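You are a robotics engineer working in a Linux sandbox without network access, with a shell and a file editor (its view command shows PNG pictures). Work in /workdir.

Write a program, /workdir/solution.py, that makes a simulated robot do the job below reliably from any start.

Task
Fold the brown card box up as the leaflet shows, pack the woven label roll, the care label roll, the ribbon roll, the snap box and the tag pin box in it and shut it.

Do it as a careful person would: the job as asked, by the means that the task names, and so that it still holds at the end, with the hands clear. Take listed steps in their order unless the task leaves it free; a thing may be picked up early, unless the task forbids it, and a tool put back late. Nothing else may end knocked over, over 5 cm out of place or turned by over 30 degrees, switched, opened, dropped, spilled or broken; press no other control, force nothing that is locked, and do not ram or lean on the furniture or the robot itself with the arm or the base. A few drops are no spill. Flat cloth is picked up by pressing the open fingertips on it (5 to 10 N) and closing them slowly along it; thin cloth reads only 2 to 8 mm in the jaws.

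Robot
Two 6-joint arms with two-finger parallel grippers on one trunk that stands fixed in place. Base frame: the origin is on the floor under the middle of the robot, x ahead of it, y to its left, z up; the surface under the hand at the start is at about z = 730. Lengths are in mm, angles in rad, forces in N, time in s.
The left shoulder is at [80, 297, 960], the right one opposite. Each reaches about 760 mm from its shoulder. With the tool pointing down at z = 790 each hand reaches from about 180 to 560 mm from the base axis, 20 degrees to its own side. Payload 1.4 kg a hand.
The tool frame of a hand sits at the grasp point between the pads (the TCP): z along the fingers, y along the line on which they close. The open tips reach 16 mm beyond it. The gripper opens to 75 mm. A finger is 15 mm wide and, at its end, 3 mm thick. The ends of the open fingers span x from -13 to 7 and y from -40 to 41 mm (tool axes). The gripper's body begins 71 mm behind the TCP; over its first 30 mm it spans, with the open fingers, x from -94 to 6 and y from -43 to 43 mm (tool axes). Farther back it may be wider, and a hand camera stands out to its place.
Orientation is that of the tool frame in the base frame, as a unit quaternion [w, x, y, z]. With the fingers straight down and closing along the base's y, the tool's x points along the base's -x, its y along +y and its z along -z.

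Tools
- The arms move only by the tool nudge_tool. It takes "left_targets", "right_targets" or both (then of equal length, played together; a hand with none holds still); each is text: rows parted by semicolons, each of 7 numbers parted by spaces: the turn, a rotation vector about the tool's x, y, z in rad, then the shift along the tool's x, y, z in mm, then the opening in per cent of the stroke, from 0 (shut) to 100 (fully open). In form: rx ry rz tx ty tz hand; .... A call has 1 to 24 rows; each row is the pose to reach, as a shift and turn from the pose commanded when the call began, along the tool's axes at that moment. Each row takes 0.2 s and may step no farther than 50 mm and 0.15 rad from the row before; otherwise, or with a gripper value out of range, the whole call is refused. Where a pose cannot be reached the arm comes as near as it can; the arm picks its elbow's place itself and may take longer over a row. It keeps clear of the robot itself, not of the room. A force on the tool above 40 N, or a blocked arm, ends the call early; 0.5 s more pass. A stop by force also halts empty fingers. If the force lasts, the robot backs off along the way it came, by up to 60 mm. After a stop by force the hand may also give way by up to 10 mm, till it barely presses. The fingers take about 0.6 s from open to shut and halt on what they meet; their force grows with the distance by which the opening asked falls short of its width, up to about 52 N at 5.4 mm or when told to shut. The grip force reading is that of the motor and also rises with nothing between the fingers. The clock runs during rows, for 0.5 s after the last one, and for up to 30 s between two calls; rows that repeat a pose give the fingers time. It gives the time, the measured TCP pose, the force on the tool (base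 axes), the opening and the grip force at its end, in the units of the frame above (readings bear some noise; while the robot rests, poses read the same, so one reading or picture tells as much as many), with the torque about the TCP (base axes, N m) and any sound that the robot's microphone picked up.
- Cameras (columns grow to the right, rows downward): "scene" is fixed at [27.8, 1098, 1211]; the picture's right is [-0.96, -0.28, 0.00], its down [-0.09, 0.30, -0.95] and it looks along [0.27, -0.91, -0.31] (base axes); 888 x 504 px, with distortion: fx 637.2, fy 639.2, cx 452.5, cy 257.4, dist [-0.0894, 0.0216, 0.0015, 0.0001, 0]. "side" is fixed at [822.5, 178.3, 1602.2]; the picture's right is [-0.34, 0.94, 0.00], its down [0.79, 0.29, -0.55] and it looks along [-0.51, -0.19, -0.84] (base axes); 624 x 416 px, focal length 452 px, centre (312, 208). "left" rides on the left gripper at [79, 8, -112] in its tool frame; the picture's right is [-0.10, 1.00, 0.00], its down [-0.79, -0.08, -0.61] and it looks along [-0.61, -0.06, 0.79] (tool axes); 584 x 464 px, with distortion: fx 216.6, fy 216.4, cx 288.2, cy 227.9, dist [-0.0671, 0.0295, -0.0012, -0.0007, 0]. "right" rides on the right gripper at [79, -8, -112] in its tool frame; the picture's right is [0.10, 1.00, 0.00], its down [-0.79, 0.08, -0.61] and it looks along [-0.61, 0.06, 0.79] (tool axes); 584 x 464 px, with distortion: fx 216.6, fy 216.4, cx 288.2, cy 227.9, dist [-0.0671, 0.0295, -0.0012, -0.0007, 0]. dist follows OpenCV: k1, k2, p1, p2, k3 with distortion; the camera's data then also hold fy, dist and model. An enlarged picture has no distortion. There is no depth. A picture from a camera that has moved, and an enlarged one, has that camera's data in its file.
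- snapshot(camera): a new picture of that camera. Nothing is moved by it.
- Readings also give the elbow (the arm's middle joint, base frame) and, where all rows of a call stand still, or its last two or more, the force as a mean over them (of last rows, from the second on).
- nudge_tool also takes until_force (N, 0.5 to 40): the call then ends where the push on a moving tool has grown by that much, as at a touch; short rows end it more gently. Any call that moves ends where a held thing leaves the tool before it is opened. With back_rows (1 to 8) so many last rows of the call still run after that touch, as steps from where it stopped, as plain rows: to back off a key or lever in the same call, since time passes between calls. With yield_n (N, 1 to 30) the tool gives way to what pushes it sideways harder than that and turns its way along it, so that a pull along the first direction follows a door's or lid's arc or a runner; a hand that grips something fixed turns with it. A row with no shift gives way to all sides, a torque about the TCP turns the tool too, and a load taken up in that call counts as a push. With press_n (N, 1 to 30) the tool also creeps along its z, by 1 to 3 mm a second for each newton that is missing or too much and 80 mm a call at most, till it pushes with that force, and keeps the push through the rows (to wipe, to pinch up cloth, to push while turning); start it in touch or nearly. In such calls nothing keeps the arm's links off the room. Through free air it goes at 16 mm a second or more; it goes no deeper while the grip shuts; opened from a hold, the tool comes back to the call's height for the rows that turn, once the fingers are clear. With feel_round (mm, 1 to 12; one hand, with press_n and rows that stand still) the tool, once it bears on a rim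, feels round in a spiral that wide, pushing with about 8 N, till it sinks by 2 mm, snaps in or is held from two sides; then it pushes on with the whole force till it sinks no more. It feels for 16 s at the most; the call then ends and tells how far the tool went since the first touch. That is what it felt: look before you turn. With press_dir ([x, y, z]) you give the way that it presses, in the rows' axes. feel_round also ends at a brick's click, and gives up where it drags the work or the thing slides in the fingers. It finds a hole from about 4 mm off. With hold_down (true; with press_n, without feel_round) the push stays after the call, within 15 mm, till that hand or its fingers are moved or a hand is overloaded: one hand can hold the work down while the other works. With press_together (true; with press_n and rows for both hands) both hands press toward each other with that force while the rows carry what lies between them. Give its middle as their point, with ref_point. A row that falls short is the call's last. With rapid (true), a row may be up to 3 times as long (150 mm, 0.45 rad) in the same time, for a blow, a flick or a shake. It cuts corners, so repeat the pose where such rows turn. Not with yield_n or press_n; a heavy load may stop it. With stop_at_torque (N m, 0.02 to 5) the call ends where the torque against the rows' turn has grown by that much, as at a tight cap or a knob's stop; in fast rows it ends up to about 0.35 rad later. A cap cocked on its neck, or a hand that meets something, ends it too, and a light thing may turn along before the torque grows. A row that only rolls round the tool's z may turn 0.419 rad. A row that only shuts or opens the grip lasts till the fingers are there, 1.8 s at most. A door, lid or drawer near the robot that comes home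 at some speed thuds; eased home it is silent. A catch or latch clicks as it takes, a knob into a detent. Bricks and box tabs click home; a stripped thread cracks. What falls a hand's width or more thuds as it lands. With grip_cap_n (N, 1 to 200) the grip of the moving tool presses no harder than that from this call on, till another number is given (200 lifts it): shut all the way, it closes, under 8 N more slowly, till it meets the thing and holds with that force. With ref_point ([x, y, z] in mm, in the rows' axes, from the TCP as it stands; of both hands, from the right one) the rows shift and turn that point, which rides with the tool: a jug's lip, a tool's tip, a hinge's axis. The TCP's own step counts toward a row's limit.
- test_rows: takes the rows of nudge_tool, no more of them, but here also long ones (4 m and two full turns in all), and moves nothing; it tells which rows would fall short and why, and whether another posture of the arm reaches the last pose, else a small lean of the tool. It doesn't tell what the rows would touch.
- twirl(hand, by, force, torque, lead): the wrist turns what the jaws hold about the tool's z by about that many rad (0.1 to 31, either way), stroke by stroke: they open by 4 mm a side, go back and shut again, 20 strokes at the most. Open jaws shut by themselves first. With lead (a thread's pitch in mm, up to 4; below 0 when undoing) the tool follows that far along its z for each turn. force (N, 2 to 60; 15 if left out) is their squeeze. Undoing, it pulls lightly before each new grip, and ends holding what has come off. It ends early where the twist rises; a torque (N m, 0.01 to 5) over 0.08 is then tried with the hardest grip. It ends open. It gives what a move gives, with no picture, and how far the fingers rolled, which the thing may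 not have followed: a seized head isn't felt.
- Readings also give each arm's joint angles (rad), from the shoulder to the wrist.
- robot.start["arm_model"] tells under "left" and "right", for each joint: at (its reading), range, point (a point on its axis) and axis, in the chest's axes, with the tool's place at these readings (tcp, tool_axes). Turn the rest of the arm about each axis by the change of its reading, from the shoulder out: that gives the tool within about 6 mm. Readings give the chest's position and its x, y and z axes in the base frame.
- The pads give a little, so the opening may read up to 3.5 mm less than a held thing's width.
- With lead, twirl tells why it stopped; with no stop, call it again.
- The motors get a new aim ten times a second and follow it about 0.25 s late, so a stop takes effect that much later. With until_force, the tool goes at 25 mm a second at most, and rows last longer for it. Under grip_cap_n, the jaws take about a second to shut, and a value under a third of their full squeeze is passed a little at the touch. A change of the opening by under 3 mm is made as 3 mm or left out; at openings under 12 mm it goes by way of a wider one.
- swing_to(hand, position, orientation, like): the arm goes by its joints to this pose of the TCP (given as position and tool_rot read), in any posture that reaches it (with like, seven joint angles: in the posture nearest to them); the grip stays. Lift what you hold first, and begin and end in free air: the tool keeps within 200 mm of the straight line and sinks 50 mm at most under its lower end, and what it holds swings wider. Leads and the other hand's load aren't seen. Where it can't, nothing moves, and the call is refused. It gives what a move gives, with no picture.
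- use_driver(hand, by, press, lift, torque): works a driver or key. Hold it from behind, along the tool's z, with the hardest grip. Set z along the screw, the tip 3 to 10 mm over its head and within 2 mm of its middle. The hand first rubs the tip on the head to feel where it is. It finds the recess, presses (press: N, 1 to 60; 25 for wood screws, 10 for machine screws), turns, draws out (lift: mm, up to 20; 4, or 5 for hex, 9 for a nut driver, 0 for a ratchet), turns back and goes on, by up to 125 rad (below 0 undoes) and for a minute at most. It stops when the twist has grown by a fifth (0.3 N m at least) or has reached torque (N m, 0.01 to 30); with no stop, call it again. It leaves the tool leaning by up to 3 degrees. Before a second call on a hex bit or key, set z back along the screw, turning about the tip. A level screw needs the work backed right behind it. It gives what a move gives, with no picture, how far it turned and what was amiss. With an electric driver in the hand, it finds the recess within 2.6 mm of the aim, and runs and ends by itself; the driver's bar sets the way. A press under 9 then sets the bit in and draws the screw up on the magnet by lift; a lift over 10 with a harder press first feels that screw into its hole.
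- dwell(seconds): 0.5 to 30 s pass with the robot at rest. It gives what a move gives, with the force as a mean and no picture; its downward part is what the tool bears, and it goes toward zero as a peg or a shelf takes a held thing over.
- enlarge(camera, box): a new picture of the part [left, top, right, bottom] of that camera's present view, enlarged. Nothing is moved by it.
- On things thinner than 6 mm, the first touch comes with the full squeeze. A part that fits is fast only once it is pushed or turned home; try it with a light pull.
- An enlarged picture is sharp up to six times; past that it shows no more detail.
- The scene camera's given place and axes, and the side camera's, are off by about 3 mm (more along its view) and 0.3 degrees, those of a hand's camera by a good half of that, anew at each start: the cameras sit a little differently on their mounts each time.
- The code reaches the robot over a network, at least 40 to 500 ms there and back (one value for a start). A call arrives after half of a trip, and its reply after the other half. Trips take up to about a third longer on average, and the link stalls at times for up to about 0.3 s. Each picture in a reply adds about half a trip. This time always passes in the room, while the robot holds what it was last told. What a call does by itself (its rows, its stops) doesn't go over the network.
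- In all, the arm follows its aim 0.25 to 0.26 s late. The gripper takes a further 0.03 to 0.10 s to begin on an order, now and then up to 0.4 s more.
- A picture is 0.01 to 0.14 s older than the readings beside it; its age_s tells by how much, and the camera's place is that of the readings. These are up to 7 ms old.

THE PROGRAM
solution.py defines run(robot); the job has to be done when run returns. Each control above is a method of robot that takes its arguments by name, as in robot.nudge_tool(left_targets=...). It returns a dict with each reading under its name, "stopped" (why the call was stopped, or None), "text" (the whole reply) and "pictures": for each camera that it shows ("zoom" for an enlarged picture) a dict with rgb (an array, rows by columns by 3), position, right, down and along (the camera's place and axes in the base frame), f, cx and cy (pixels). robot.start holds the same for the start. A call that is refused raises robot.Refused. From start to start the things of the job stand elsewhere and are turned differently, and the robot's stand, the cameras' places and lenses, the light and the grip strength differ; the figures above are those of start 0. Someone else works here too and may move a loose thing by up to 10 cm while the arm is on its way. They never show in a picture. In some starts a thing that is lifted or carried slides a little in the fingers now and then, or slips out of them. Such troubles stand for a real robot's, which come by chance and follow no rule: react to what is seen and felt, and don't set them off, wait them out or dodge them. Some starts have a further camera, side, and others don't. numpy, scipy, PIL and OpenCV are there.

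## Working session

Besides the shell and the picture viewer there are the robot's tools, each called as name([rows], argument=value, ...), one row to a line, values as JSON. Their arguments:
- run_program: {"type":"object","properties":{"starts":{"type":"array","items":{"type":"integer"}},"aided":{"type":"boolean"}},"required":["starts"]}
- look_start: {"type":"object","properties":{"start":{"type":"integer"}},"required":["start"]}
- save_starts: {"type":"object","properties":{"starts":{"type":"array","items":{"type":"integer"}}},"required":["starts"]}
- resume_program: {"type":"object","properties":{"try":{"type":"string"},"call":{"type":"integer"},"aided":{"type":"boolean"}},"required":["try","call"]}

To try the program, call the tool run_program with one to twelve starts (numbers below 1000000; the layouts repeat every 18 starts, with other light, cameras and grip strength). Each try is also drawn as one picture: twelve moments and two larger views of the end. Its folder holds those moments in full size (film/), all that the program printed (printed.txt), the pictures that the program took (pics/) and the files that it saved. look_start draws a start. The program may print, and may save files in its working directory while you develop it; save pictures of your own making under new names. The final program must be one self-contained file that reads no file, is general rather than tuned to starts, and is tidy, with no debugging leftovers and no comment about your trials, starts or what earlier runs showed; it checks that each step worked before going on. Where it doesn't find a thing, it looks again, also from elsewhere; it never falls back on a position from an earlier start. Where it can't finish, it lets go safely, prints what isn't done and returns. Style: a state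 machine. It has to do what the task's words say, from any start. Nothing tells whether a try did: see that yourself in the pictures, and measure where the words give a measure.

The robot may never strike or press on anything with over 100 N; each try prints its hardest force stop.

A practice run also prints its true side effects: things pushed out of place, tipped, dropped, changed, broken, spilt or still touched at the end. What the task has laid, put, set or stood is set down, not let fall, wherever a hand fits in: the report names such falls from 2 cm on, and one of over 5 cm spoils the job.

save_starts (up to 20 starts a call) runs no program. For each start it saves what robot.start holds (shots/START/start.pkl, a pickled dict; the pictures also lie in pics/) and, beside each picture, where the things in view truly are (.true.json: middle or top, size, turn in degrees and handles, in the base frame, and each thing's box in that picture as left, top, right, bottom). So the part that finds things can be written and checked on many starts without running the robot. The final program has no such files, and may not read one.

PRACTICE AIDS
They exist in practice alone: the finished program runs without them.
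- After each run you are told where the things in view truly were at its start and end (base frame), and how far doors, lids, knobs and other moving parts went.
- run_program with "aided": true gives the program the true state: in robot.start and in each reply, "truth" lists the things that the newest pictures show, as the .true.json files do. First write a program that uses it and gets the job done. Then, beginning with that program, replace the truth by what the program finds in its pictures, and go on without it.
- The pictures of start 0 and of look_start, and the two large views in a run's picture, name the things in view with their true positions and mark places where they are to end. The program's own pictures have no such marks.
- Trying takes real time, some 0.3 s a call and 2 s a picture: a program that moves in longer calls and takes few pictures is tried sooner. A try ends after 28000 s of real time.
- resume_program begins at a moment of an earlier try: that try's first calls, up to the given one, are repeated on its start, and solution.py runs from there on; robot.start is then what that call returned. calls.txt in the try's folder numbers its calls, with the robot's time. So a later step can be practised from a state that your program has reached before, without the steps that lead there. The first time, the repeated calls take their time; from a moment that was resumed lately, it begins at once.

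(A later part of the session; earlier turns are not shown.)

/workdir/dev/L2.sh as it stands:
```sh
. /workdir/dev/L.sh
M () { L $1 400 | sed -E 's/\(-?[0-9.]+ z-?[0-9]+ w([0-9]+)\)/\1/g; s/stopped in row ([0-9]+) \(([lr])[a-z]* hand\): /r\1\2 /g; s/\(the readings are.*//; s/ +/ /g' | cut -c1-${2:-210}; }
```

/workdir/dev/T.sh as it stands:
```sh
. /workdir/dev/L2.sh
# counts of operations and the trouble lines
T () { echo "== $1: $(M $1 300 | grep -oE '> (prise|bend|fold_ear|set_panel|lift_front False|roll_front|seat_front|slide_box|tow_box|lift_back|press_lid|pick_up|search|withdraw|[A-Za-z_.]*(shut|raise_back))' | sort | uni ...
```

run_program(starts=[34,35,49,50,51,47], aided=true)

```text
start 34: the program ran to its end; ended at 1650 s after 889 calls; force stops 0; side effects: none; picture: runs/117_start34/film.png
truly, at the start (base frame, mm): brown card box middle [380.0, -93.0, 731.0], turned -159.0 degrees; woven label roll middle [539.0, -385.0, 739.0], turned 155.0 degrees; brown card box inside top [381.0, -94.0, 733.0], turned -159.0 degrees; care label roll middle [660.0, -175.0, 740.0], turned -3.0 degrees; ribbon roll middle [645.0, -274.0, 738.0], turned 28.0 degrees; snap box middle [578.0, -12.0, 740.0], turned 2.0 degrees; tag pin box middle [659.0, 33.0, 740.0], turned -177.0 degrees; brown card box right back ear middle [301.0, -218.0, 731.0], turned to 0.0 degrees (shut 90.0, open 0.0); brown card box right lid wing middle [343.0, -296.0, 731.0], turned to 0.0 degrees (shut 90.0, open 0.0); brown card box right side middle [269.0, -136.0, 731.0], turned to 0.0 degrees (shut 90.0, open 0.0); brown card box back wall middle [412.0, -176.0, 731.0], turned to -0.0 degrees (shut 90.0, open 0.0); brown card box inner wall middle [329.0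, 38.0, 731.0], turned to 0.0 degrees (shut 90.0, open 0.0); brown card box lid middle [443.0, -254.0, 731.0], turned to -0.0 degrees (shut 90.0, open 0.0); brown card box wall top middle [338.0, 15.0, 731.0], turned to -0.0 degrees (shut 90.0, open 0.0); brown card box front wall middle [348.0, -9.0, 731.0], turned to -0.0 degrees (shut 90.0, open 0.0); brown card box right front ear middle [236.0, -50.0, 731.0], turned to -0.0 degrees (shut 90.0, open 0.0)
truly, at the end (base frame, mm): brown card box middle [379.0, 29.0, 731.0], turned -179.0 degrees; woven label roll middle [374.0, 0.0, 742.0], turned -174.0 degrees; brown card box inside top [379.0, 27.0, 733.0], turned -179.0 degrees; care label roll middle [434.0, 2.0, 743.0], turned -45.0 degrees; ribbon roll middle [320.0, 3.0, 741.0], turned 117.0 degrees; snap box middle [339.0, 53.0, 743.0], turned 0.0 degrees; tag pin box middle [416.0, 58.0, 743.0], turned -178.0 degrees; small square tray middle [370.0, 310.0, 741.0], turned -90.0 degrees; spare label bundle middle [335.0, 422.0, 742.0], turned -84.0 degrees; thread reel middle [415.0, 420.0, 757.0], turned 90.0 degrees; brown card box wall top middle [378.0, 93.0, 777.0], turned to 88.6 degrees (shut 90.0, open 0.0); brown card box right front ear middle [310.0, 91.0, 754.0], turned to 89.6 degrees (shut 90.0, open 0.0); brown card box front wall middle [378.0, 96.0, 754.0], turned to 89.3 degrees (shut 90.0, open 0.0); brown card box inner wall middle [378.0, 89.0, 755.0], turned to 90.5 degrees (shut 90.0, open 0.0); brown card box lid flap middle [378.0, 84.0, 752.0], turned to 84.0 degrees (shut 90.0, open 0.0); folded yellow t-shirt middle [575.0, 350.0, 761.0], turned -89.0 degrees
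truly, parts that move: brown card box right back ear turns from 90 (shut) to 0 (open) degrees: 0 at the start, -28.2 to 165.9 on the way, 89.4 at the end; brown card box right lid wing turns from 90 (shut) to 0 (open) degrees: 0 at the start, 0 to 172 on the way, 90 at the end; brown card box right side turns from 90 (shut) to 0 (open) degrees: 0 at the start, 0 to 149.7 on the way, 90.1 at the end; brown card box back wall turns from 90 (shut) to 0 (open) degrees: -0 at the start, -1.1 to 90.8 on the way, 87.4 at the end; brown card box inner wall turns from 90 (shut) to 0 (open) degrees: 0 at the start, -0.8 to 111.6 on the way, 90.5 at the end; brown card box lid turns from 90 (shut) to 0 (open) degrees: -0 at the start, -4.1 to 95.6 on the way, 95.6 at the end; brown card box wall top turns from 90 (shut) to 0 (open) degrees: -0 at the start, -1.2 to 100 on the way, 88.6 at the end; brown card box front wall turns from 90 (shut) to 0 (open) degrees: -0 at the start, -0.5 to 93.8 on the way, 89.3 at the end

start 35: the program ran to its end; ended at 1293 s after 719 calls; force stops 0; side effects: none; picture: runs/117_start35/film.png
truly, at the start (base frame, mm): brown card box middle [355.0, 145.0, 731.0], turned 142.0 degrees; woven label roll middle [613.0, -75.0, 739.0], turned -128.0 degrees; brown card box inside top [354.0, 143.0, 733.0], turned 142.0 degrees; care label roll middle [530.0, -44.0, 740.0], turned -51.0 degrees; ribbon roll middle [609.0, 67.0, 738.0], turned 117.0 degrees; snap box middle [645.0, 278.0, 740.0], turned -101.0 degrees; tag pin box middle [503.0, 312.0, 740.0], turned -7.0 degrees; brown card box right front ear middle [317.0, 290.0, 731.0], turned to -0.0 degrees (shut 90.0, open 0.0); brown card box right side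 middle [261.0, 218.0, 731.0], turned to 0.0 degrees (shut 90.0, open 0.0); brown card box front wall middle [410.0, 215.0, 731.0], turned to -0.0 degrees (shut 90.0, open 0.0); brown card box wall top middle [426.0, 235.0, 731.0], turned to -0.0 degrees (shut 90.0, open 0.0); brown card box inner wall middle [441.0, 255.0, 731.0], turned to -0.0 degrees (shut 90.0, open 0.0); brown card box right back ear middle [207.0, 148.0, 731.0], turned to 0.0 degrees (shut 90.0, open 0.0); brown card box back wall middle [300.0, 74.0, 731.0], turned to -0.0 degrees (shut 90.0, open 0.0); brown card box left front ear middle [505.0, 144.0, 731.0], turned to -0.0 degrees (shut 90.0, open 0.0); brown card box left side middle [449.0, 71.0, 731.0], turned to 0.0 degrees (shut 90.0, open 0.0)
truly, at the end (base frame, mm): brown card box middle [383.0, 28.0, 731.0], turned -176.0 degrees; woven label roll middle [384.0, 0.0, 742.0], turned -139.0 degrees; brown card box inside top [383.0, 26.0, 733.0], turned -176.0 degrees; care label roll middle [327.0, -1.0, 743.0], turned 57.0 degrees; ribbon roll middle [438.0, 8.0, 741.0], turned -179.0 degrees; snap box middle [341.0, 54.0, 743.0], turned -177.0 degrees; tag pin box middle [418.0, 55.0, 743.0], turned 4.0 degrees; small square tray middle [320.0, 460.0, 741.0], turned -90.0 degrees; brown card box wall top middle [379.0, 91.0, 777.0], turned to 88.2 degrees (shut 90.0, open 0.0); brown card box right front ear middle [311.0, 86.0, 754.0], turned to 89.6 degrees (shut 90.0, open 0.0); thread reel middle [365.0, 570.0, 757.0], turned 90.0 degrees; brown card box front wall middle [379.0, 94.0, 754.0], turned to 89.3 degrees (shut 90.0, open 0.0); spare label bundle middle [285.0, 572.0, 742.0], turned -84.0 degrees; brown card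 box inner wall middle [379.0, 87.0, 755.0], turned to 90.9 degrees (shut 90.0, open 0.0); brown card box lid flap middle [379.0, 83.0, 753.0], turned to 84.4 degrees (shut 90.0, open 0.0); brown card box left front ear middle [447.0, 95.0, 754.0], turned to 89.6 degrees (shut 90.0, open 0.0)
truly, parts that move: brown card box right front ear turns from 90 (shut) to 0 (open) degrees: -0 at the start, -78.8 to 160.7 on the way, 89.6 at the end; brown card box right side turns from 90 (shut) to 0 (open) degrees: 0 at the start, 0 to 161.3 on the way, 90.6 at the end; brown card box front wall turns from 90 (shut) to 0 (open) degrees: -0 at the start, -0.2 to 91.1 on the way, 89.3 at the end; brown card box wall top turns from 90 (shut) to 0 (open) degrees: -0 at the start, -0.2 to 98.9 on the way, 88.2 at the end; brown card box inner wall turns from 90 (shut) to 0 (open) degrees: -0 at the start, -0 to 111 on the way, 90.9 at the end; brown card box right back ear turns from 90 (shut) to 0 (open) degrees: 0 at the start, -78.9 to 172 on the way, 89.5 at the end; brown card box back wall turns from 90 (shut) to 0 (open) degrees: -0 at the start, -9.8 to 90.8 on the way, 87.4 at the end; brown card box left front ear turns from 90 (shut) to 0 (open) degrees: -0 at the start, -24.8 to 164.5 on the way, 89.6 at the end

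start 49: the program ran to its end; ended at 1489 s after 873 calls; force stops 0; side effects: none; picture: runs/117_start49/film.png
truly, at the start (base frame, mm): brown card box middle [278.0, -134.0, 731.0], turned -155.0 degrees; woven label roll middle [571.0, -136.0, 739.0], turned 99.0 degrees; brown card box inside top [279.0, -135.0, 733.0], turned -155.0 degrees; care label roll middle [538.0, -352.0, 740.0], turned -56.0 degrees; ribbon roll middle [423.0, 27.0, 738.0], turned -85.0 degrees; snap box middle [470.0, -67.0, 740.0], turned -7.0 degrees; tag pin box middle [499.0, 50.0, 740.0], turned 158.0 degrees; thread reel middle [315.0, 470.0, 757.0], turned 90.0 degrees; small square tray middle [270.0, 360.0, 741.0], turned -90.0 degrees; spare label bundle middle [235.0, 472.0, 742.0], turned -84.0 degrees; brown card box back wall middle [316.0, -215.0, 731.0], turned to -0.0 degrees (shut 90.0, open 0.0); brown card box lid middle [352.0, -291.0, 731.0], turned to -0.0 degrees (shut 90.0, open 0.0); folded yellow t-shirt middle [475.0, 400.0, 761.0], turned -89.0 degrees; brown card box left back ear middle [423.0, -163.0, 731.0], turned to 0.0 degrees (shut 90.0, open 0.0); brown card box right back ear middle [208.0, -264.0, 731.0], turned to 0.0 degrees (shut 90.0, open 0.0); brown card box left lid wing middle [451.0, -247.0, 731.0], turned to 0.0 degrees (shut 90.0, open 0.0)
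truly, at the end (base frame, mm): brown card box middle [391.0, 27.0, 731.0], turned -175.0 degrees; woven label roll middle [337.0, -3.0, 742.0], turned 73.0 degrees; brown card box inside top [392.0, 25.0, 733.0], turned -175.0 degrees; care label roll middle [392.0, -2.0, 743.0], turned -24.0 degrees; ribbon roll middle [448.0, 6.0, 741.0], turned 158.0 degrees; snap box middle [349.0, 46.0, 743.0], turned 4.0 degrees; tag pin box middle [425.0, 57.0, 743.0], turned -175.0 degrees; small square tray middle [270.0, 360.0, 741.0], turned -90.0 degrees; thread reel middle [315.0, 470.0, 757.0], turned 90.0 degrees; spare label bundle middle [235.0, 472.0, 742.0], turned -84.0 degrees; folded yellow t-shirt middle [475.0, 400.0, 761.0], turned -89.0 degrees; folded yellow t-shirt middle [485.0, 404.0, 740.0], turned -91.0 degrees; brown card box wall top middle [386.0, 90.0, 777.0], turned to 88.2 degrees (shut 90.0, open 0.0); brown card box front wall middle [386.0, 93.0, 754.0], turned to 89.4 degrees (shut 90.0, open 0.0); brown card box inner wall middle [387.0, 86.0, 755.0], turned to 91.1 degrees (shut 90.0, open 0.0); brown card box lid flap middle [387.0, 82.0, 752.0], turned to 83.7 degrees (shut 90.0, open 0.0)
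truly, parts that move: brown card box back wall turns from 90 (shut) to 0 (open) degrees: -0 at the start, -1.1 to 90.6 on the way, 87.4 at the end; brown card box lid turns from 90 (shut) to 0 (open) degrees: -0 at the start, -1.4 to 95.7 on the way, 95.7 at the end; brown card box left back ear turns from 90 (shut) to 0 (open) degrees: 0 at the start, -11.9 to 162.3 on the way, 89.7 at the end; brown card box right back ear turns from 90 (shut) to 0 (open) degrees: 0 at the start, -78.4 to 166 on the way, 89.4 at the end; brown card box left lid wing turns from 90 (shut) to 0 (open) degrees: 0 at the start, 0 to 172 on the way, 87.7 at the end; brown card box left front ear turns from 90 (shut) to 0 (open) degrees: -0 at the start, -27 to 151.2 on the way, 89.6 at the end; brown card box left side turns from 90 (shut) to 0 (open) degrees: 0 at the start, 0 to 148.9 on the way, 89.1 at the end; brown card box lid flap turns from 90 (shut) to 0 (open) degrees: 0 at the start, 0 to 120.5 on the way, 83.7 at the end

start 50: the program ran to its end; ended at 1254 s after 689 calls; force stops 0; side effects: none; picture: runs/117_start50/film.png
truly, at the start (base frame, mm): brown card box middle [438.0, 231.0, 731.0], turned 145.0 degrees; woven label roll middle [520.0, -42.0, 739.0], turned 133.0 degrees; brown card box inside top [437.0, 230.0, 733.0], turned 145.0 degrees; care label roll middle [673.0, -36.0, 740.0], turned 174.0 degrees; ribbon roll middle [642.0, 33.0, 738.0], turned -100.0 degrees; snap box middle [622.0, 107.0, 740.0], turned -33.0 degrees; tag pin box middle [629.0, 394.0, 740.0], turned -8.0 degrees; brown card box right side middle [341.0, 300.0, 731.0], turned to 0.0 degrees (shut 90.0, open 0.0); brown card box right back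 ear middle [290.0, 228.0, 731.0], turned to 0.0 degrees (shut 90.0, open 0.0); brown card box back wall middle [386.0, 159.0, 731.0], turned to -0.0 degrees (shut 90.0, open 0.0); brown card box lid flap middle [292.0, 25.0, 731.0], turned to 0.0 degrees (shut 90.0, open 0.0); brown card box right front ear middle [394.0, 375.0, 731.0], turned to -0.0 degrees (shut 90.0, open 0.0); brown card box left lid wing middle [425.0, 25.0, 731.0], turned to 0.0 degrees (shut 90.0, open 0.0); brown card box right lid wing middle [248.0, 151.0, 731.0], turned to 0.0 degrees (shut 90.0, open 0.0); brown card box front wall middle [490.0, 304.0, 731.0], turned to -0.0 degrees (shut 90.0, open 0.0); brown card box lid middle [338.0, 90.0, 731.0], turned to -0.0 degrees (shut 90.0, open 0.0)
truly, at the end (base frame, mm): brown card box middle [386.0, 32.0, 731.0], turned -176.0 degrees; woven label roll middle [331.0, 5.0, 742.0], turned 166.0 degrees; brown card box inside top [386.0, 31.0, 733.0], turned -176.0 degrees; care label roll middle [385.0, 6.0, 743.0], turned 162.0 degrees; ribbon roll middle [438.0, 12.0, 741.0], turned -51.0 degrees; snap box middle [347.0, 60.0, 743.0], turned -177.0 degrees; tag pin box middle [422.0, 64.0, 743.0], turned -177.0 degrees; small square tray middle [370.0, 510.0, 741.0], turned -90.0 degrees; brown card box wall top middle [382.0, 96.0, 777.0], turned to 88.2 degrees (shut 90.0, open 0.0); brown card box right front ear middle [314.0, 91.0, 754.0], turned to 89.6 degrees (shut 90.0, open 0.0); brown card box front wall middle [382.0, 99.0, 754.0], turned to 89.3 degrees (shut 90.0, open 0.0); brown card box inner wall middle [382.0, 92.0, 755.0], turned to 90.9 degrees (shut 90.0, open 0.0); brown card box lid flap middle [382.0, 87.0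, 752.0], turned to 83.9 degrees (shut 90.0, open 0.0); brown card box left front ear middle [450.0, 100.0, 754.0], turned to 89.6 degrees (shut 90.0, open 0.0); brown card box right back ear middle [319.0, -35.0, 754.0], turned to 89.7 degrees (shut 90.0, open 0.0); brown card box right side middle [289.0, 26.0, 754.0], turned to 89.8 degrees (shut 90.0, open 0.0)
truly, parts that move: brown card box right side turns from 90 (shut) to 0 (open) degrees: 0 at the start, 0 to 149.9 on the way, 89.8 at the end; brown card box right back ear turns from 90 (shut) to 0 (open) degrees: 0 at the start, -28.9 to 170.2 on the way, 89.7 at the end; brown card box back wall turns from 90 (shut) to 0 (open) degrees: -0 at the start, -1.7 to 90.6 on the way, 87.4 at the end; brown card box lid flap turns from 90 (shut) to 0 (open) degrees: 0 at the start, 0 to 110.5 on the way, 83.9 at the end; brown card box right front ear turns from 90 (shut) to 0 (open) degrees: -0 at the start, -28.7 to 166.5 on the way, 89.6 at the end; brown card box left lid wing turns from 90 (shut) to 0 (open) degrees: 0 at the start, 0 to 172 on the way, 93.6 at the end; brown card box right lid wing turns from 90 (shut) to 0 (open) degrees: 0 at the start, 0 to 172 on the way, 89.7 at the end; brown card box front wall turns from 90 (shut) to 0 (open) degrees: -0 at the start, -0.2 to 92.3 on the way, 89.3 at the end

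start 51: the program ran to its end; ended at 1365 s after 750 calls; force stops 0; side effects: none; picture: runs/117_start51/film.png
truly, at the start (base frame, mm): brown card box middle [483.0, 128.0, 731.0], turned 164.0 degrees; woven label roll middle [568.0, -239.0, 739.0], turned 81.0 degrees; brown card box inside top [482.0, 126.0, 733.0], turned 164.0 degrees; care label roll middle [622.0, -60.0, 740.0], turned 75.0 degrees; ribbon roll middle [673.0, 123.0, 738.0], turned 0.0 degrees; snap box middle [687.0, 231.0, 740.0], turned 176.0 degrees; tag pin box middle [679.0, 311.0, 740.0], turned 26.0 degrees; brown card box right front ear middle [394.0, 249.0, 731.0], turned to -0.0 degrees (shut 90.0, open 0.0); brown card box right side middle [368.0, 161.0, 731.0], turned to 0.0 degrees (shut 90.0, open 0.0); brown card box right back ear middle [344.0, 76.0, 731.0], turned to 0.0 degrees (shut 90.0, open 0.0); brown card box front wall middle [508.0, 213.0, 731.0], turned to -0.0 degrees (shut 90.0, open 0.0); brown card box wall top middle [515.0, 238.0, 731.0], turned to -0.0 degrees (shut 90.0, open 0.0); brown card box inner wall middle [522.0, 263.0, 731.0], turned to 0.0 degrees (shut 90.0, open 0.0); brown card box back wall middle [458.0, 42.0, 731.0], turned to -0.0 degrees (shut 90.0, open 0.0); brown card box right lid wing middle [329.0, -11.0, 731.0], turned to 0.0 degrees (shut 90.0, open 0.0); small square tray middle [420.0, 460.0, 741.0], turned -90.0 degrees
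truly, at the end (base frame, mm): brown card box middle [378.0, 26.0, 731.0], turned -176.0 degrees; woven label roll middle [323.0, -3.0, 742.0], turned -140.0 degrees; brown card box inside top [378.0, 24.0, 733.0], turned -176.0 degrees; care label roll middle [378.0, -2.0, 743.0], turned 79.0 degrees; ribbon roll middle [432.0, 6.0, 741.0], turned 33.0 degrees; snap box middle [335.0, 50.0, 743.0], turned -175.0 degrees; tag pin box middle [410.0, 56.0, 743.0], turned 4.0 degrees; small square tray middle [420.0, 460.0, 741.0], turned -90.0 degrees; brown card box wall top middle [373.0, 90.0, 777.0], turned to 87.7 degrees (shut 90.0, open 0.0); brown card box right front ear middle [305.0, 84.0, 754.0], turned to 89.6 degrees (shut 90.0, open 0.0); brown card box front wall middle [373.0, 93.0, 754.0], turned to 89.3 degrees (shut 90.0, open 0.0); brown card box inner wall middle [374.0, 86.0, 755.0], turned to 91.4 degrees (shut 90.0, open 0.0); brown card box lid flap middle [374.0, 81.0, 752.0], turned to 84.0 degrees (shut 90.0, open 0.0); spare label bundle middle [385.0, 572.0, 742.0], turned -84.0 degrees; brown card box left front ear middle [441.0, 95.0, 754.0], turned to 89.6 degrees (shut 90.0, open 0.0); brown card box right back ear middle [312.0, -42.0, 754.0], turned to 89.6 degrees (shut 90.0, open 0.0)
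truly, parts that move: brown card box right front ear turns from 90 (shut) to 0 (open) degrees: -0 at the start, -26.7 to 164.2 on the way, 89.6 at the end; brown card box right side turns from 90 (shut) to 0 (open) degrees: 0 at the start, 0 to 148.9 on the way, 89.1 at the end; brown card box right back ear turns from 90 (shut) to 0 (open) degrees: 0 at the start, -26.9 to 172 on the way, 89.6 at the end; brown card box front wall turns from 90 (shut) to 0 (open) degrees: -0 at the start, -0.2 to 91.6 on the way, 89.3 at the end; brown card box wall top turns from 90 (shut) to 0 (open) degrees: -0 at the start, -0.1 to 99.2 on the way, 87.7 at the end; brown card box inner wall turns from 90 (shut) to 0 (open) degrees: 0 at the start, 0 to 111.3 on the way, 91.4 at the end; brown card box back wall turns from 90 (shut) to 0 (open) degrees: -0 at the start, -1.8 to 90.6 on the way, 87.4 at the end; brown card box right lid wing turns from 90 (shut) to 0 (open) degrees: 0 at the start, 0 to 172 on the way, 89.7 at the end

start 47: the program ran to its end; ended at 1041 s after 600 calls; force stops 0; side effects: none; picture: runs/117_start47/film.png
truly, at the start (base frame, mm): brown card box middle [371.0, 11.0, 731.0], turned -30.0 degrees; woven label roll middle [589.0, -211.0, 739.0], turned 108.0 degrees; brown card box inside top [372.0, 13.0, 733.0], turned -30.0 degrees; care label roll middle [623.0, -112.0, 740.0], turned -11.0 degrees; ribbon roll middle [588.0, 33.0, 738.0], turned -110.0 degrees; snap box middle [656.0, 255.0, 740.0], turned 94.0 degrees; tag pin box middle [681.0, 131.0, 740.0], turned -29.0 degrees; thread reel middle [365.0, 520.0, 757.0], turned 90.0 degrees; spare label bundle middle [285.0, 522.0, 742.0], turned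 -84.0 degrees; brown card box right front ear middle [429.0, -128.0, 731.0], turned to -0.0 degrees (shut 90.0, open 0.0); brown card box inner wall middle [301.0, -110.0, 731.0], turned to 0.0 degrees (shut 90.0, open 0.0); brown card box wall top middle [314.0, -88.0, 731.0], turned to -0.0 degrees (shut 90.0, open 0.0); brown card box front wall middle [327.0, -66.0, 731.0], turned to -0.0 degrees (shut 90.0, open 0.0); small square tray middle [320.0, 410.0, 741.0], turned -90.0 degrees; brown card box right side middle [475.0, -48.0, 731.0], turned to 0.0 degrees (shut 90.0, open 0.0); folded yellow t-shirt middle [525.0, 450.0, 761.0], turned -89.0 degrees
truly, at the end (base frame, mm): brown card box middle [387.0, -107.0, 732.0], turned -18.0 degrees; woven label roll middle [589.0, -211.0, 739.0], turned 108.0 degrees; brown card box inside top [388.0, -105.0, 733.0], turned -18.0 degrees; care label roll middle [623.0, -112.0, 740.0], turned -11.0 degrees; ribbon roll middle [595.0, 176.0, 738.0], turned -80.0 degrees; snap box middle [656.0, 255.0, 740.0], turned 94.0 degrees; tag pin box middle [681.0, 131.0, 740.0], turned -29.0 degrees; small square tray middle [320.0, 410.0, 741.0], turned -90.0 degrees; brown card box wall top middle [368.0, -168.0, 777.0], turned to 88.5 degrees (shut 90.0, open 0.0); brown card box front wall middle [367.0, -171.0, 754.0], turned to 89.3 degrees (shut 90.0, open 0.0); brown card box inner wall middle [369.0, -164.0, 755.0], turned to 90.6 degrees (shut 90.0, open 0.0); brown card box left front ear middle [303.0, -146.0, 754.0], turned to 89.6 degrees (shut 90.0, open 0.0); brown card box right front ear middle [432.0, -188.0, 754.0], turned to 89.6 degrees (shut 90.0, open 0.0); thread reel middle [365.0, 520.0,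 757.0], turned 90.0 degrees; spare label bundle middle [285.0, 522.0, 742.0], turned -84.0 degrees; brown card box left side middle [296.0, -77.0, 754.0], turned to 90.6 degrees (shut 90.0, open 0.0)
truly, parts that move: brown card box right front ear turns from 90 (shut) to 0 (open) degrees: -0 at the start, -25.4 to 160.4 on the way, 89.6 at the end; brown card box inner wall turns from 90 (shut) to 0 (open) degrees: 0 at the start, -0.5 to 111.5 on the way, 90.6 at the end; brown card box wall top turns from 90 (shut) to 0 (open) degrees: -0 at the start, -0.5 to 98.8 on the way, 88.5 at the end; brown card box front wall turns from 90 (shut) to 0 (open) degrees: -0 at the start, -0.2 to 90.8 on the way, 89.3 at the end; brown card box right side turns from 90 (shut) to 0 (open) degrees: 0 at the start, 0 to 148.4 on the way, 89.9 at the end; brown card box lid turns from 90 (shut) to 0 (open) degrees: -0 at the start, -0.2 to 4.1 on the way, 0 at the end; brown card box back wall turns from 90 (shut) to 0 (open) degrees: -0 at the start, -1 to 6 on the way, -0 at the end; brown card box left lid wing turns from 90 (shut) to 0 (open) degrees: 0 at the start, 0 to 40.1 on the way, 22.3 at the end
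```

```bash
cd /workdir; . dev/T.sh; for r in runs/117_*; do T $r; done
```

```text
== runs/117_start34: bend6 fold_ear9 lift_back1 lift_front2 pick_up8 prise5 roll_front5 search1 seat_front1 set_panel2 slide_box4 tow_box3 withdraw4 DONE 889 1650.1
[143]> fold_ear left back ear 161 R s25 (R,0.4,23.3) L s25 gap45 LOOK@146 True (0.544,0.667) @158 FAIL 0.45 395,55,-179 ls=93/68 lfe=15/-9 lbe=80/76 @
ears: the box was not recognised
> withdraw @167 FAIL 0.45 393,54,-179 ls=92/68 lfe=16/-9 lbe=80/76
ears: the box was not recognised @171 FAIL 0.44 392,54,-179 ls=94/68 lfe=13/-9 lbe=81/76
[210]> fold_ear left front ear 158 L s25 (R,0.4,11.6) R s25 gap49 LOOK@213 True (0.619,0.737) @225 FAIL 0.46 389,54,-181 ls=79/48 lfe=31/-5 lbe=93/88 
ears: the box was not recognised
> set_down None way n15 zmax129 s25 to [434 4 733] LOOK@751 False (0.532,0,0.526) [3.6 0.8 1.3]
pack: the box does not look as expected
== runs/117_start35: bend5 fold_ear6 lift_back1 lift_front1 pick_up10 prise5 roll_front1 search2 seat_front1 set_panel2 slide_box4 tow_box4 withdraw5 DONE 719 1293.2
> set_down None way n25 zmax130 s25 to [325 -3 733] LOOK@548 True (0.23,0.822) [-4 -1.1 0 ]
pack: the box has moved
> set_down None way n10 zmax61 s25 to [421 8 733] LOOK@571 False (0.556,0.0261,0.548) [-4.3 -2 -0.3]
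pack: the box does not look as expected
[572]> set_down None way n2 zmax61 s25 to [421 8 733] LOOK@576 False (0.548,0.00697,0.548) [-4.3 -2 -0.3]
pack: the box does not look as expected
> pick_up (snap box,left,31,4.71) MISS@624 sb MISS@624 sb
pack: the snap box was missed
> pick_up (snap box,left,31,4.71) MISS@637 sb MISS@637 sb
pack: the snap box is not where it was
== runs/117_start47: bend9 fold_ear7 lift_front1 pick_up1 prise8 roll_front1 search1 seat_front1 set_panel2 slide_box4 tow_box2 withdraw9 Not done: could not fold the left wing (state cover). The box is not shut. Still to pack: 
[59]> bend left side 170 L s25 (0,0.15,-1,0.2) R s21 gap35 BLOCK [-3 -6 -5 -11 5 -4] [0 -1 -0 -2 -2 1] STOP@65 r17l the arm w
sides: stopped: r17l the arm was blocked (hand on something outside); the commanded pose is now the measured one
[89]> bend left side 170 L s25 (-25,0,-1,0.2) R s15 gap30 LOOK@92 True (0.497,1.01) SHORT@97 3 BLOCK [-4 5 -8 -7 2 -5] [-1 2 -5 -2 -1 -1] STOP@98 r2l 
sides: stopped: r2l the arm was blocked (hand on something outside); the commanded pose is now the measured one
[192]> fold_ear right back ear 161 L s25 (R,0.4,22.7) R s25 gap32 LOOK@195 True (0.612,0.782) @207 FAIL 0.45 384,-43,-9 rs=52/70 rfe=-5/-10 rbe=88/79 
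ears: the box was not recognised
[292]> set_panel right side 95 R s23 (0,-0.5,1,0) @302 FAIL 0.34 377,-40,-7 rs=44/84 @306 FAIL 0.28 377,-40,-7 rs=125/84
ears: the box was not recognised
[444]> bend left wing 170 L s25 (-26,0.15,1,0.12) R s17 gap46 BLOCK [-2 -6 -7 -14 0 2] [-0 -0 0 -1 -0 1] STOP@451 r17l the arm w
cover: stopped: r17l the arm was blocked (hand on something outside); the commanded pose is now the measured one
[475]> bend left wing 170 L s25 (-26,0.15,1,0.2) R s18 gap46 BLOCK [-2 -5 -7 -14 0 2] [0 -0 0 -1 -0 1] STOP@482 r17l the arm w
cover: stopped: r17l the arm was blocked (hand on something outside); the commanded pose is now the measured one
[506]> bend left wing 170 L s25 (-26,0.15,1,0.2) R s19 gap32 BLOCK [-2 -5 -6 -14 -0 2] [0 0 0 -1 -1 0] STOP@513 r17l the arm w
cover: stopped: r17l the arm was blocked (hand on something outside); the commanded pose is now the measured one
[537]> bend left wing 170 L s23 (-13,0.15,1,0.2) R s19 gap30 BLOCK [-2 -5 -6 -14 1 2] [0 0 1 -1 -0 0] STOP@544 r17l the arm w
cover: stopped: r17l the arm was blocked (hand on something outside); the commanded pose is now the measured one
[581]> bend left wing 170 L s21 (-26,0,1,0.2) R s17 gap38 BLOCK [-2 -4 -5 -15 -0 2] [0 1 1 -1 -2 0] STOP@588 r17l the arm w
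cover: stopped: r17l the arm was blocked (hand on something outside); the commanded pose is now the measured one
== runs/117_start49: bend8 fold_ear5 lift_back1 lift_front2 pick_up13 prise7 roll_front1 search2 seat_front1 set_panel2 slide_box4 tow_box5 withdraw8 DONE 873 1488.9
[427]> bend right wing 170 R s22 (26,-0.15,-1,0.2) L s19 gap29 BLOCK [-2 -5 -7 -14 -0 2] [0 -0 -0 -1 0 1] STOP@434 r17r the arm 
cover: stopped: r17r the arm was blocked (hand on something outside); the commanded pose is now the measured one
[458]> bend right wing 170 R s24 (26,-0.15,-1,0.12) L s13 gap42 BLOCK [-2 -5 -7 -14 -1 2] [0 -0 0 -1 0 0] STOP@465 r17r the arm 
cover: stopped: r17r the arm was blocked (hand on something outside); the commanded pose is now the measured one
> pick_up (ribbon roll,right,37,0.262) MISS@695 rr MISS@695 rr
pack: the ribbon roll is not where it was
> set_down None way n10 zmax130 s25 to [437 7 733] LOOK@736 False (0.451,0,0.436) [-10.3 -2.4 -0.8]
pack: the box does not look as expected
[737]> set_down None way n2 zmax61 s25 to [437 7 733] LOOK@741 False (0.444,0.115,0.457) [-10.3 -2.4 -0.8]
pack: the box does not look as expected
> set_down None way n8 zmax89 s25 to [437 7 733] LOOK@763 False (0.477,0.0812,0.529) [-9.3 -2.4 -0.8]
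pack: the box does not look as expected
[764]> set_down None way n2 zmax61 s25 to [437 7 733] LOOK@768 False (0.5,0.0688,0.52) [-9.3 -2.4 -0.8]
pack: the box does not look as expected
> pick_up (snap box,right,24,0)
pack: the right hand cannot reach 
== runs/117_start50: bend5 fold_ear4 lift_back1 lift_front1 pick_up10 prise5 roll_front2 search1 seat_front1 set_panel2 slide_box4 tow_box3 withdraw1 DONE 689 1253.9
> pick_up (woven label roll,right,16,0.524) MISS@494 wlr
pack: the woven label roll has moved
== runs/117_start51: bend8 fold_ear4 lift_back1 lift_front1 pick_up10 prise7 roll_front1 search1 seat_front1 set_panel2 slide_box5 tow_box3 withdraw1 DONE 750 1364.6
[95]> bend right side 170 R s25 (0,-0.15,1,0.2) L s12 gap25 LOOK@99 True (0.064,1) 
sides: the box has moved
```

```bash
cd /workdir && ls && wc -l src/* && cat dev/T.sh && cat build.py
```

```text
build.py
dev
e.sh
mont.py
pics
runs
shots
solution.py
src
start0
v
   216 src/1_base.py
   248 src/2_pictures.py
    73 src/3_finding.py
   124 src/4_rig.py
   260 src/5_cell.py
   438 src/6_folding.py
   167 src/7_packing.py
   188 src/8_job.py
  1714 total
. /workdir/dev/L2.sh
# counts of operations and the trouble lines
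T () { echo "== $1: $(M $1 300 | grep -oE '> (prise|bend|fold_ear|set_panel|lift_front False|roll_front|seat_front|slide_box|tow_box|lift_back|press_lid|pick_up|search|withdraw|[A-Za-z_.]*(shut|raise_back))' | sort | uniq -c | awk '{printf "%s%s ",$3,$1}')$(grep -E '^(DONE|Not|stopped at)' $1/printed.txt | cut -c1-90)"; M $1 600 | grep -B1 -E "^(survey|clear|sides|ears|front|cover|back|pack|shut|check): " | grep -v '^--' | sed -E 's/ITEM@[^I]*//g; s/STOP@[0-9]+ r[0-9]+[lr] the held t? ?//g' | cut -c1-${2:-150}; }
"""python3 build.py [dev key=value ...]: join src/*.py into solution.py (tidy; with dev, hooks are appended)."""
import ast,glob,re,sys,io,tokenize,textwrap
W=110
class Fix(ast._Unparser):
    def visit_BinOp(s,n):
        if isinstance(n.op,ast.Pow) and isinstance(n.right,ast.Constant):
            with s.require_parens(ast._Precedence.POWER,n):
                s.set_precedence(ast._Precedence.POWER.next(),n.left);s.traverse(n.left);s.write('**');s.traverse(n.right)
        else: super().visit_BinOp(n)
    def visit_Return(s,n):
        s.fill('return')
        if n.value:
            s.write(' ')
            if isinstance(n.value,ast.Tuple) and len(n.value.elts)>1: s.items_view(s.traverse,n.value.elts)
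            else: s.traverse(n.value)
    def visit_Assign(s,n):
        if isinstance(n.value,ast.Tuple) and isinstance(n.targets[0],ast.Tuple):
            s.fill();s.items_view(s.traverse,n.targets[0].elts);s.write(' = ');s.items_view(s.traverse,n.value.elts)
        else: super().visit_Assign(n)
    def visit_Call(s,n):
        if len(n.args)==1 and not n.keywords and isinstance(n.args[0],ast.GeneratorExp):
            s.set_precedence(ast._Precedence.ATOM,n.func);s.traverse(n.func);s.traverse(n.args[0])
        else: super().visit_Call(n)
def toks(t):
    d=0;out=[]
    try:
        for k in tokenize.generate_tokens(io.StringIO(t).readline):
            if k.type==tokenize.OP and k.string in ')]}': d-=1
            out.append((k,d))
            if k.type==tokenize.OP and k.string in '([{': d+=1
    except tokenize.TokenError: pass
    return out
def pieces(t):
    T=toks(t);top=[k for k,d in T if d==0]
    if any(k.string=='for' for k in top):
        f=[k.start[1] for k in top if k.string=='for'][0];c=[k.start[1] for k in top if k.string in('for','if') and k.start[1]>=f];kind='for'
    elif any(k.string==',' and k.type==tokenize.OP for k in top): c=[k.end[1] for k in top if k.string==',' and k.type==tokenize.OP];kind=','
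    else:
        kind='op';c=[]
        for ops in(('if','else'),('or',),('and',),('+','-'),('&','|'),('*','@','/')):
            c=[k.start[1] for k in top if k.string in ops and t[k.start[1]-1:k.start[1]]==' ' and t[k.end[1]:k.end[1]+1]==' ']
            if c: break
    return [t[a:b].strip() for a,b in zip([0]+c,c+[len(t)]) if t[a:b].strip()],kind
def inner(t,ind):
    if len(ind+t)<=W: return [ind+t]
    P,kind=pieces(t)
    if len(P)==1: return wrapline(t,ind,True)
    if kind==',' and max(map(len,P))<24: 
        out=[ind+P[0]]
        for p in P[1:]:
            if len(out[-1])+1+len(p)<=W: out[-1]+=' '+p
            else: out.append(ind+p)
        return out
    if kind==',' and not P[-1].endswith(',') and not P[-1].startswith('*'): P[-1]+=','
    return [l for p in P for l in([ind+p] if len(ind+p)<=W else inner(p,ind) if len(pieces(p.rstrip(','))[0])>1 and kind!=',' else wrapline(p,ind,True))]
def wrapline(t,ind,nested=False):
    if len(ind+t)<=W: return [ind+t]
    T=toks(t);pairs=[];a=None
    for k,d in T:
        if d==0 and k.type==tokenize.OP and k.string in '([{': a=k.end[1]
        if d==0 and k.type==tokenize.OP and k.string in ')]}': pairs.append((a,k.start[1]))
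    good=[p for p in pairs if len(ind)+p[0]<=W and len(ind)+len(t)-p[1]<=W and p[1]-p[0]>len(t)*.45]
    m=None if nested else re.match(r'(return |(?:el)?if |while |[\w.,\[\] ]+? [-+*&|]?= )(.*?)(:?)$',t)
    if not good and m: return [ind+m[1]+'(']+inner(m[2],ind+'    ')+[ind+')'+m[3]]
    good=good or [p for p in pairs if p[1]>p[0]]
    if not good: return [ind+t]
    a,b=max(good,key=lambda p:p[1]-p[0]);return [ind+t[:a]]+inner(t[a:b],ind+'    ')+[ind+t[b:]]
def tidy(src):
    out=[];doc=False;prev=''
    for line in Fix().visit(ast.parse(src)).split('\n'):
        t=line.strip();ind=line[:len(line)-len(line.lstrip())];q=t.count('"""')
        if doc or q: out.append(line);doc^=q==1;prev=t if not doc else prev;continue
        if not t: continue
        m=re.match(r'''['"]([§#]) (.*)['"]$''',t);head=t.startswith(('def ','class ','@'))
        top=[l for l in out if l and not l.startswith((' ',')',']','}','#'))]
        last=out[-1] if out else ''
        if m and m[1]=='§': out+=['','','# '+'-'*(W-2),'# '+m[2],'# '+'-'*(W-2)];continue
        if last.startswith('# -'): out+=['','']if head else ['']
        elif last.strip().startswith(('@','#')): pass
        elif not ind and(head or top and top[-1].startswith(('def ','class '))): out+=['','']
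        elif head and not last.endswith(':'): out.append('')
        elif head and last.strip().startswith('class'): pass
        elif ind and closed(out,ind): out.append('')
        elif not ind and(m or t.startswith('import ') and(last.endswith('"""') or t=='import cv2') or last.startswith('from scipy') and not t.startswith('from')): out.append('')
        out+=[ind+'# '+l for l in textwrap.wrap(m[2],W-2-len(ind))] if m else wrapline(t,ind)
    return '\n'.join(out)+'\n'
def closed(out,ind):
    """a nested def has just ended"""
    if len(out[-1])-len(out[-1].lstrip())<=len(ind) and not out[-1].strip().startswith((')',']','}')): return False
    for l in out[::-1]:
        if l.strip() and len(l)-len(l.lstrip())<=len(ind) and not l.strip().startswith((')',']','}')): return l.startswith(ind+'def ')
def source(): return ''.join(open(f).read() for f in sorted(glob.glob('/workdir/src/*.py')))
if __name__=='__main__':
    src=source();t=tidy(src)
    strip=lambda s:re.sub(r"Expr\(value=Constant\(value=['\"][§#] .*?['\"]\)\), ",'',ast.dump(ast.parse(s)))
    assert strip(src)==strip(t),'format changed the code'
    open('/workdir/dev/prog.py','w').write(t)
    if 'dev' in sys.argv: t+='\nOPT=%r\n'%dict(a.split('=',1) for a in sys.argv[2:])+open('/workdir/dev/tail.py').read()
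    if len(sys.argv)>1: open('/workdir/solution.py','w').write(t)
    print(t.count('\n'),'lines; long:',[i+1 for i,l in enumerate(tidy(src).split('\n')) if len(l)>W])
```

```bash
cd /workdir && cat src/4_rig.py
```

```text
"§ Moving the soft arms"
class Step(namedtuple('Step','pose width force point',defaults=(None,None,None))):
    """A tool pose with the jaws' opening, and the force that the hand is to put on a point."""
    def wrench(self):
        if self.force is None: return np.zeros(6)
        point=tip_of(self.pose) if self.point is None else self.point
        return np.r_[self.force,np.cross((point-self.pose[:3,3])/1000,self.force)]
    def adding(self,force): return self._replace(force=force+(0 if self.force is None else self.force))
    def slack(self): return self._replace(force=None)
    def up(self,height): return Step(raised(self.pose,height),self.width)
    def back(self,distance): return Step(backed(self.pose,distance),self.width)
Row=namedtuple('Row','q wrench width')
"# An arm whose command is much farther ahead of it than this counts as blocked."
MOST_LEAD=132
def rows_text(origin,poses,widths):
    rows=[]
    for T,width in zip(poses,widths):
        D=inverse(origin)@T;percent=np.clip(100*width/OPEN,0,100)
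        rows.append(' '.join(f'{v:.5f}' for v in(*to_rotvec(D[:3,:3]),*D[:3,3],percent)))
    return '; '.join(rows)
def split_long_rows(last,targets):
    """Cut each hand's (pose, width) targets into rows that are short enough, keeping the hands in step."""
    rows={hand:[] for hand in targets};last=dict(last)
    for together in zip(*targets.values()):
        spans=np.array([apart(last[hand],T) for hand,(T,_) in zip(targets,together)])
        n=int((spans/[49,0.147]).max())+1
        for hand,(T,width) in zip(targets,together):
            rows[hand]+=[(between(last[hand],T,(i+1)/n),width) for i in range(n)];last[hand]=T
    return rows
class Rig:
    """Both arms. It keeps account of what was commanded, as all motion is relative to that."""
    def __init__(self,robot):
        self.robot=robot;self.reply=robot.start;self.belief=Belief(robot.start)
        self.commanded={hand:read_pose(self.reply,hand) for hand in HANDS}
        self.wanted={hand:Row(self.joints(hand),np.zeros(6),OPEN) for hand in HANDS}
        self.heading={hand:np.zeros(6) for hand in HANDS}
        self.adrift=set();self.clicks=0
    def call(self,name,**arguments):
        try: reply=getattr(self.robot,name)(**arguments)
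        except self.robot.Refused as refusal: raise Trouble(f'{name} was refused: {refusal}') from refusal
        if 'left_position' in reply: self.reply=reply
        self.clicks+=sum(line.count('click') for line in re.findall('heard:.*',reply['text']))
        return reply
    def snapshot(self,camera):
        return self.belief.picture(camera,self.call('snapshot',camera=camera)['pictures'][camera])
    def joints(self,hand):
        fine=solve_arm(hand,read_pose(self.reply,hand));coarse=np.delete(self.reply[hand+'_joint angles'],2)
        return fine if fine is not None and np.abs(fine-coarse).max()<0.004 else coarse
    def opening(self,hand): return self.reply[hand+'_gripper_width']
    def pose(self,hand): return self.belief.true_pose(hand,self.joints(hand))
    def aim(self,hand): return self.belief.true_pose(hand,self.wanted[hand].q)
    def reached(self,hand,step):
        """Where the step's point of contact has really got to."""
        return apply(self.pose(hand)@inverse(step.pose),tip_of(step.pose) if step.point is None else step.point)
    def command_for(self,hand,row):
        """The pose to command so that the arm, with its friction, bears the row's load at the row's angles."""
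        torques=load_torques(hand,row.q,row.wrench);give=torques/STIFFNESS
        friction=(FRICTION+LOAD_FRICTION*np.abs(torques-weight_torques(hand,row.q)))*self.heading[hand]+BIAS
        lead=apart(forward(hand,row.q+friction+give),forward(hand,row.q))[0]
        q=row.q+friction+give/max(1,lead/MOST_LEAD,np.abs(give).max()/0.45)
        return forward(hand,np.clip(q,JOINT_LOW+0.002,JOINT_HIGH-0.002))
    def take_stock(self):
        """After a stop both hands are commanded to where they are."""
        self.adrift=set(HANDS)
        for hand in HANDS:
            self.commanded[hand]=read_pose(self.reply,hand);self.heading[hand]=np.zeros(6)
            self.wanted[hand]=Row(self.joints(hand),np.zeros(6),self.wanted[hand].width)
    def send(self,targets,carrying=False,**options):
        """Play (pose, width) targets. Card that slips from the jaws is no trouble; a carried item is."""
        rows=split_long_rows(self.commanded,targets)
        while left:=len(next(iter(rows.values()))):
            n=-(-left//-(-left//24))
            texts={hand+'_targets':rows_text(self.commanded[hand],*zip(*rows[hand][:n])) for hand in rows}
            reply=self.call('nudge_tool',**texts,**options)
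            if reply['stopped'] and(carrying or 'left the tool' not in reply['text']):
                self.take_stock();raise Trouble(f"stopped: {reply['stopped']}")
            if reply['stopped']:
                n=int(re.search(r'in row (\d+)',reply['text'])[1])-1
                rest={hand:rows.get(hand,[(self.commanded[hand],self.wanted[hand].width)]*left)[n:] for hand in HANDS}
                self.commanded={hand:read_pose(reply,hand) for hand in HANDS};self.adrift=set(HANDS)
                rows=split_long_rows(self.commanded,rest);continue
            self.commanded.update({hand:rows[hand][n-1][0] for hand in rows})
            self.check_reach(reply,rows);rows={hand:rows[hand][n:] for hand in rows}
    def check_reach(self,reply,hands):
        misses=[float(mm) for mm in re.findall(r'short by ([\d.]+) mm',reply['text'])]
        if misses: self.adrift|=set(hands)
        if misses and max(misses)>14:
            for hand in hands:
                self.wanted[hand]=self.wanted[hand]._replace(q=self.joints(hand))
                self.commanded[hand]=self.command_for(hand,self.wanted[hand])
            raise Trouble('a pose was out of reach')
    def realign(self):
        """Give hands whose commanded pose is in doubt an absolute one. They must be in free air."""
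        for hand in sorted(self.adrift):
            q=self.wanted[hand].q;T=forward(hand,q);turn=np.roll(Rotation.from_matrix(T[:3,:3]).as_quat(),1)
            self.adrift.discard(hand)
            self.call('swing_to',hand=hand,position=T[:3,3].tolist(),orientation=turn.tolist(),like=np.insert(q,2,0).tolist())
            self.commanded[hand]=T;self.heading[hand]=np.zeros(6)
    def play(self,paths,hold=0,**options):
        """Play each hand's rows together, and keep the last for hold more rows."""
        n=max(len(path) for path in paths.values())+hold;targets={hand:[] for hand in paths}
        for hand,path in paths.items():
            for row in path+path[-1:]*(n-len(path)):
                self.heading[hand]=np.clip(self.heading[hand]+(row.q-self.wanted[hand].q)/0.003,-1,1)
                self.wanted[hand]=row
                targets[hand].append((self.command_for(hand,row),row.width))
        self.send(targets,**options)
    def line(self,hand,steps,speed=80,turn=0.6):
        """Rows that go straight from step to step."""
        rows=[];start=self.aim(hand);_,load,width=self.wanted[hand]
        for step in steps:
            width=width if step.width is None else step.width;change=step.wrench()-load;distance,angle=apart(start,step.pose)
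            n=int(max(5*distance/speed,5*angle/turn,np.linalg.norm(change)/7)-1e-4)+1
            for t in np.arange(1,n+1)/n:
                q=self.belief.motor_angles(hand,between(start,step.pose,t))
                if joint_margin(q)<0: raise Trouble(f'the {hand} hand cannot reach {step.pose[:3,3].round()}')
                rows.append(Row(q,load+t*change,width))
            start,load=step.pose,load+change
        return rows
    def move(self,hand,steps,speed=80,turn=0.6,hold=0,**options):
        self.play({hand:self.line(hand,steps,speed,turn)},hold,**options)
    def move_both(self,steps,speed=80,hold=0,**options):
        self.play({hand:self.line(hand,steps[hand],speed) for hand in steps},hold,**options)
    def stay(self,hand,rows,**options): self.play({hand:[self.wanted[hand]]*rows},**options)
```

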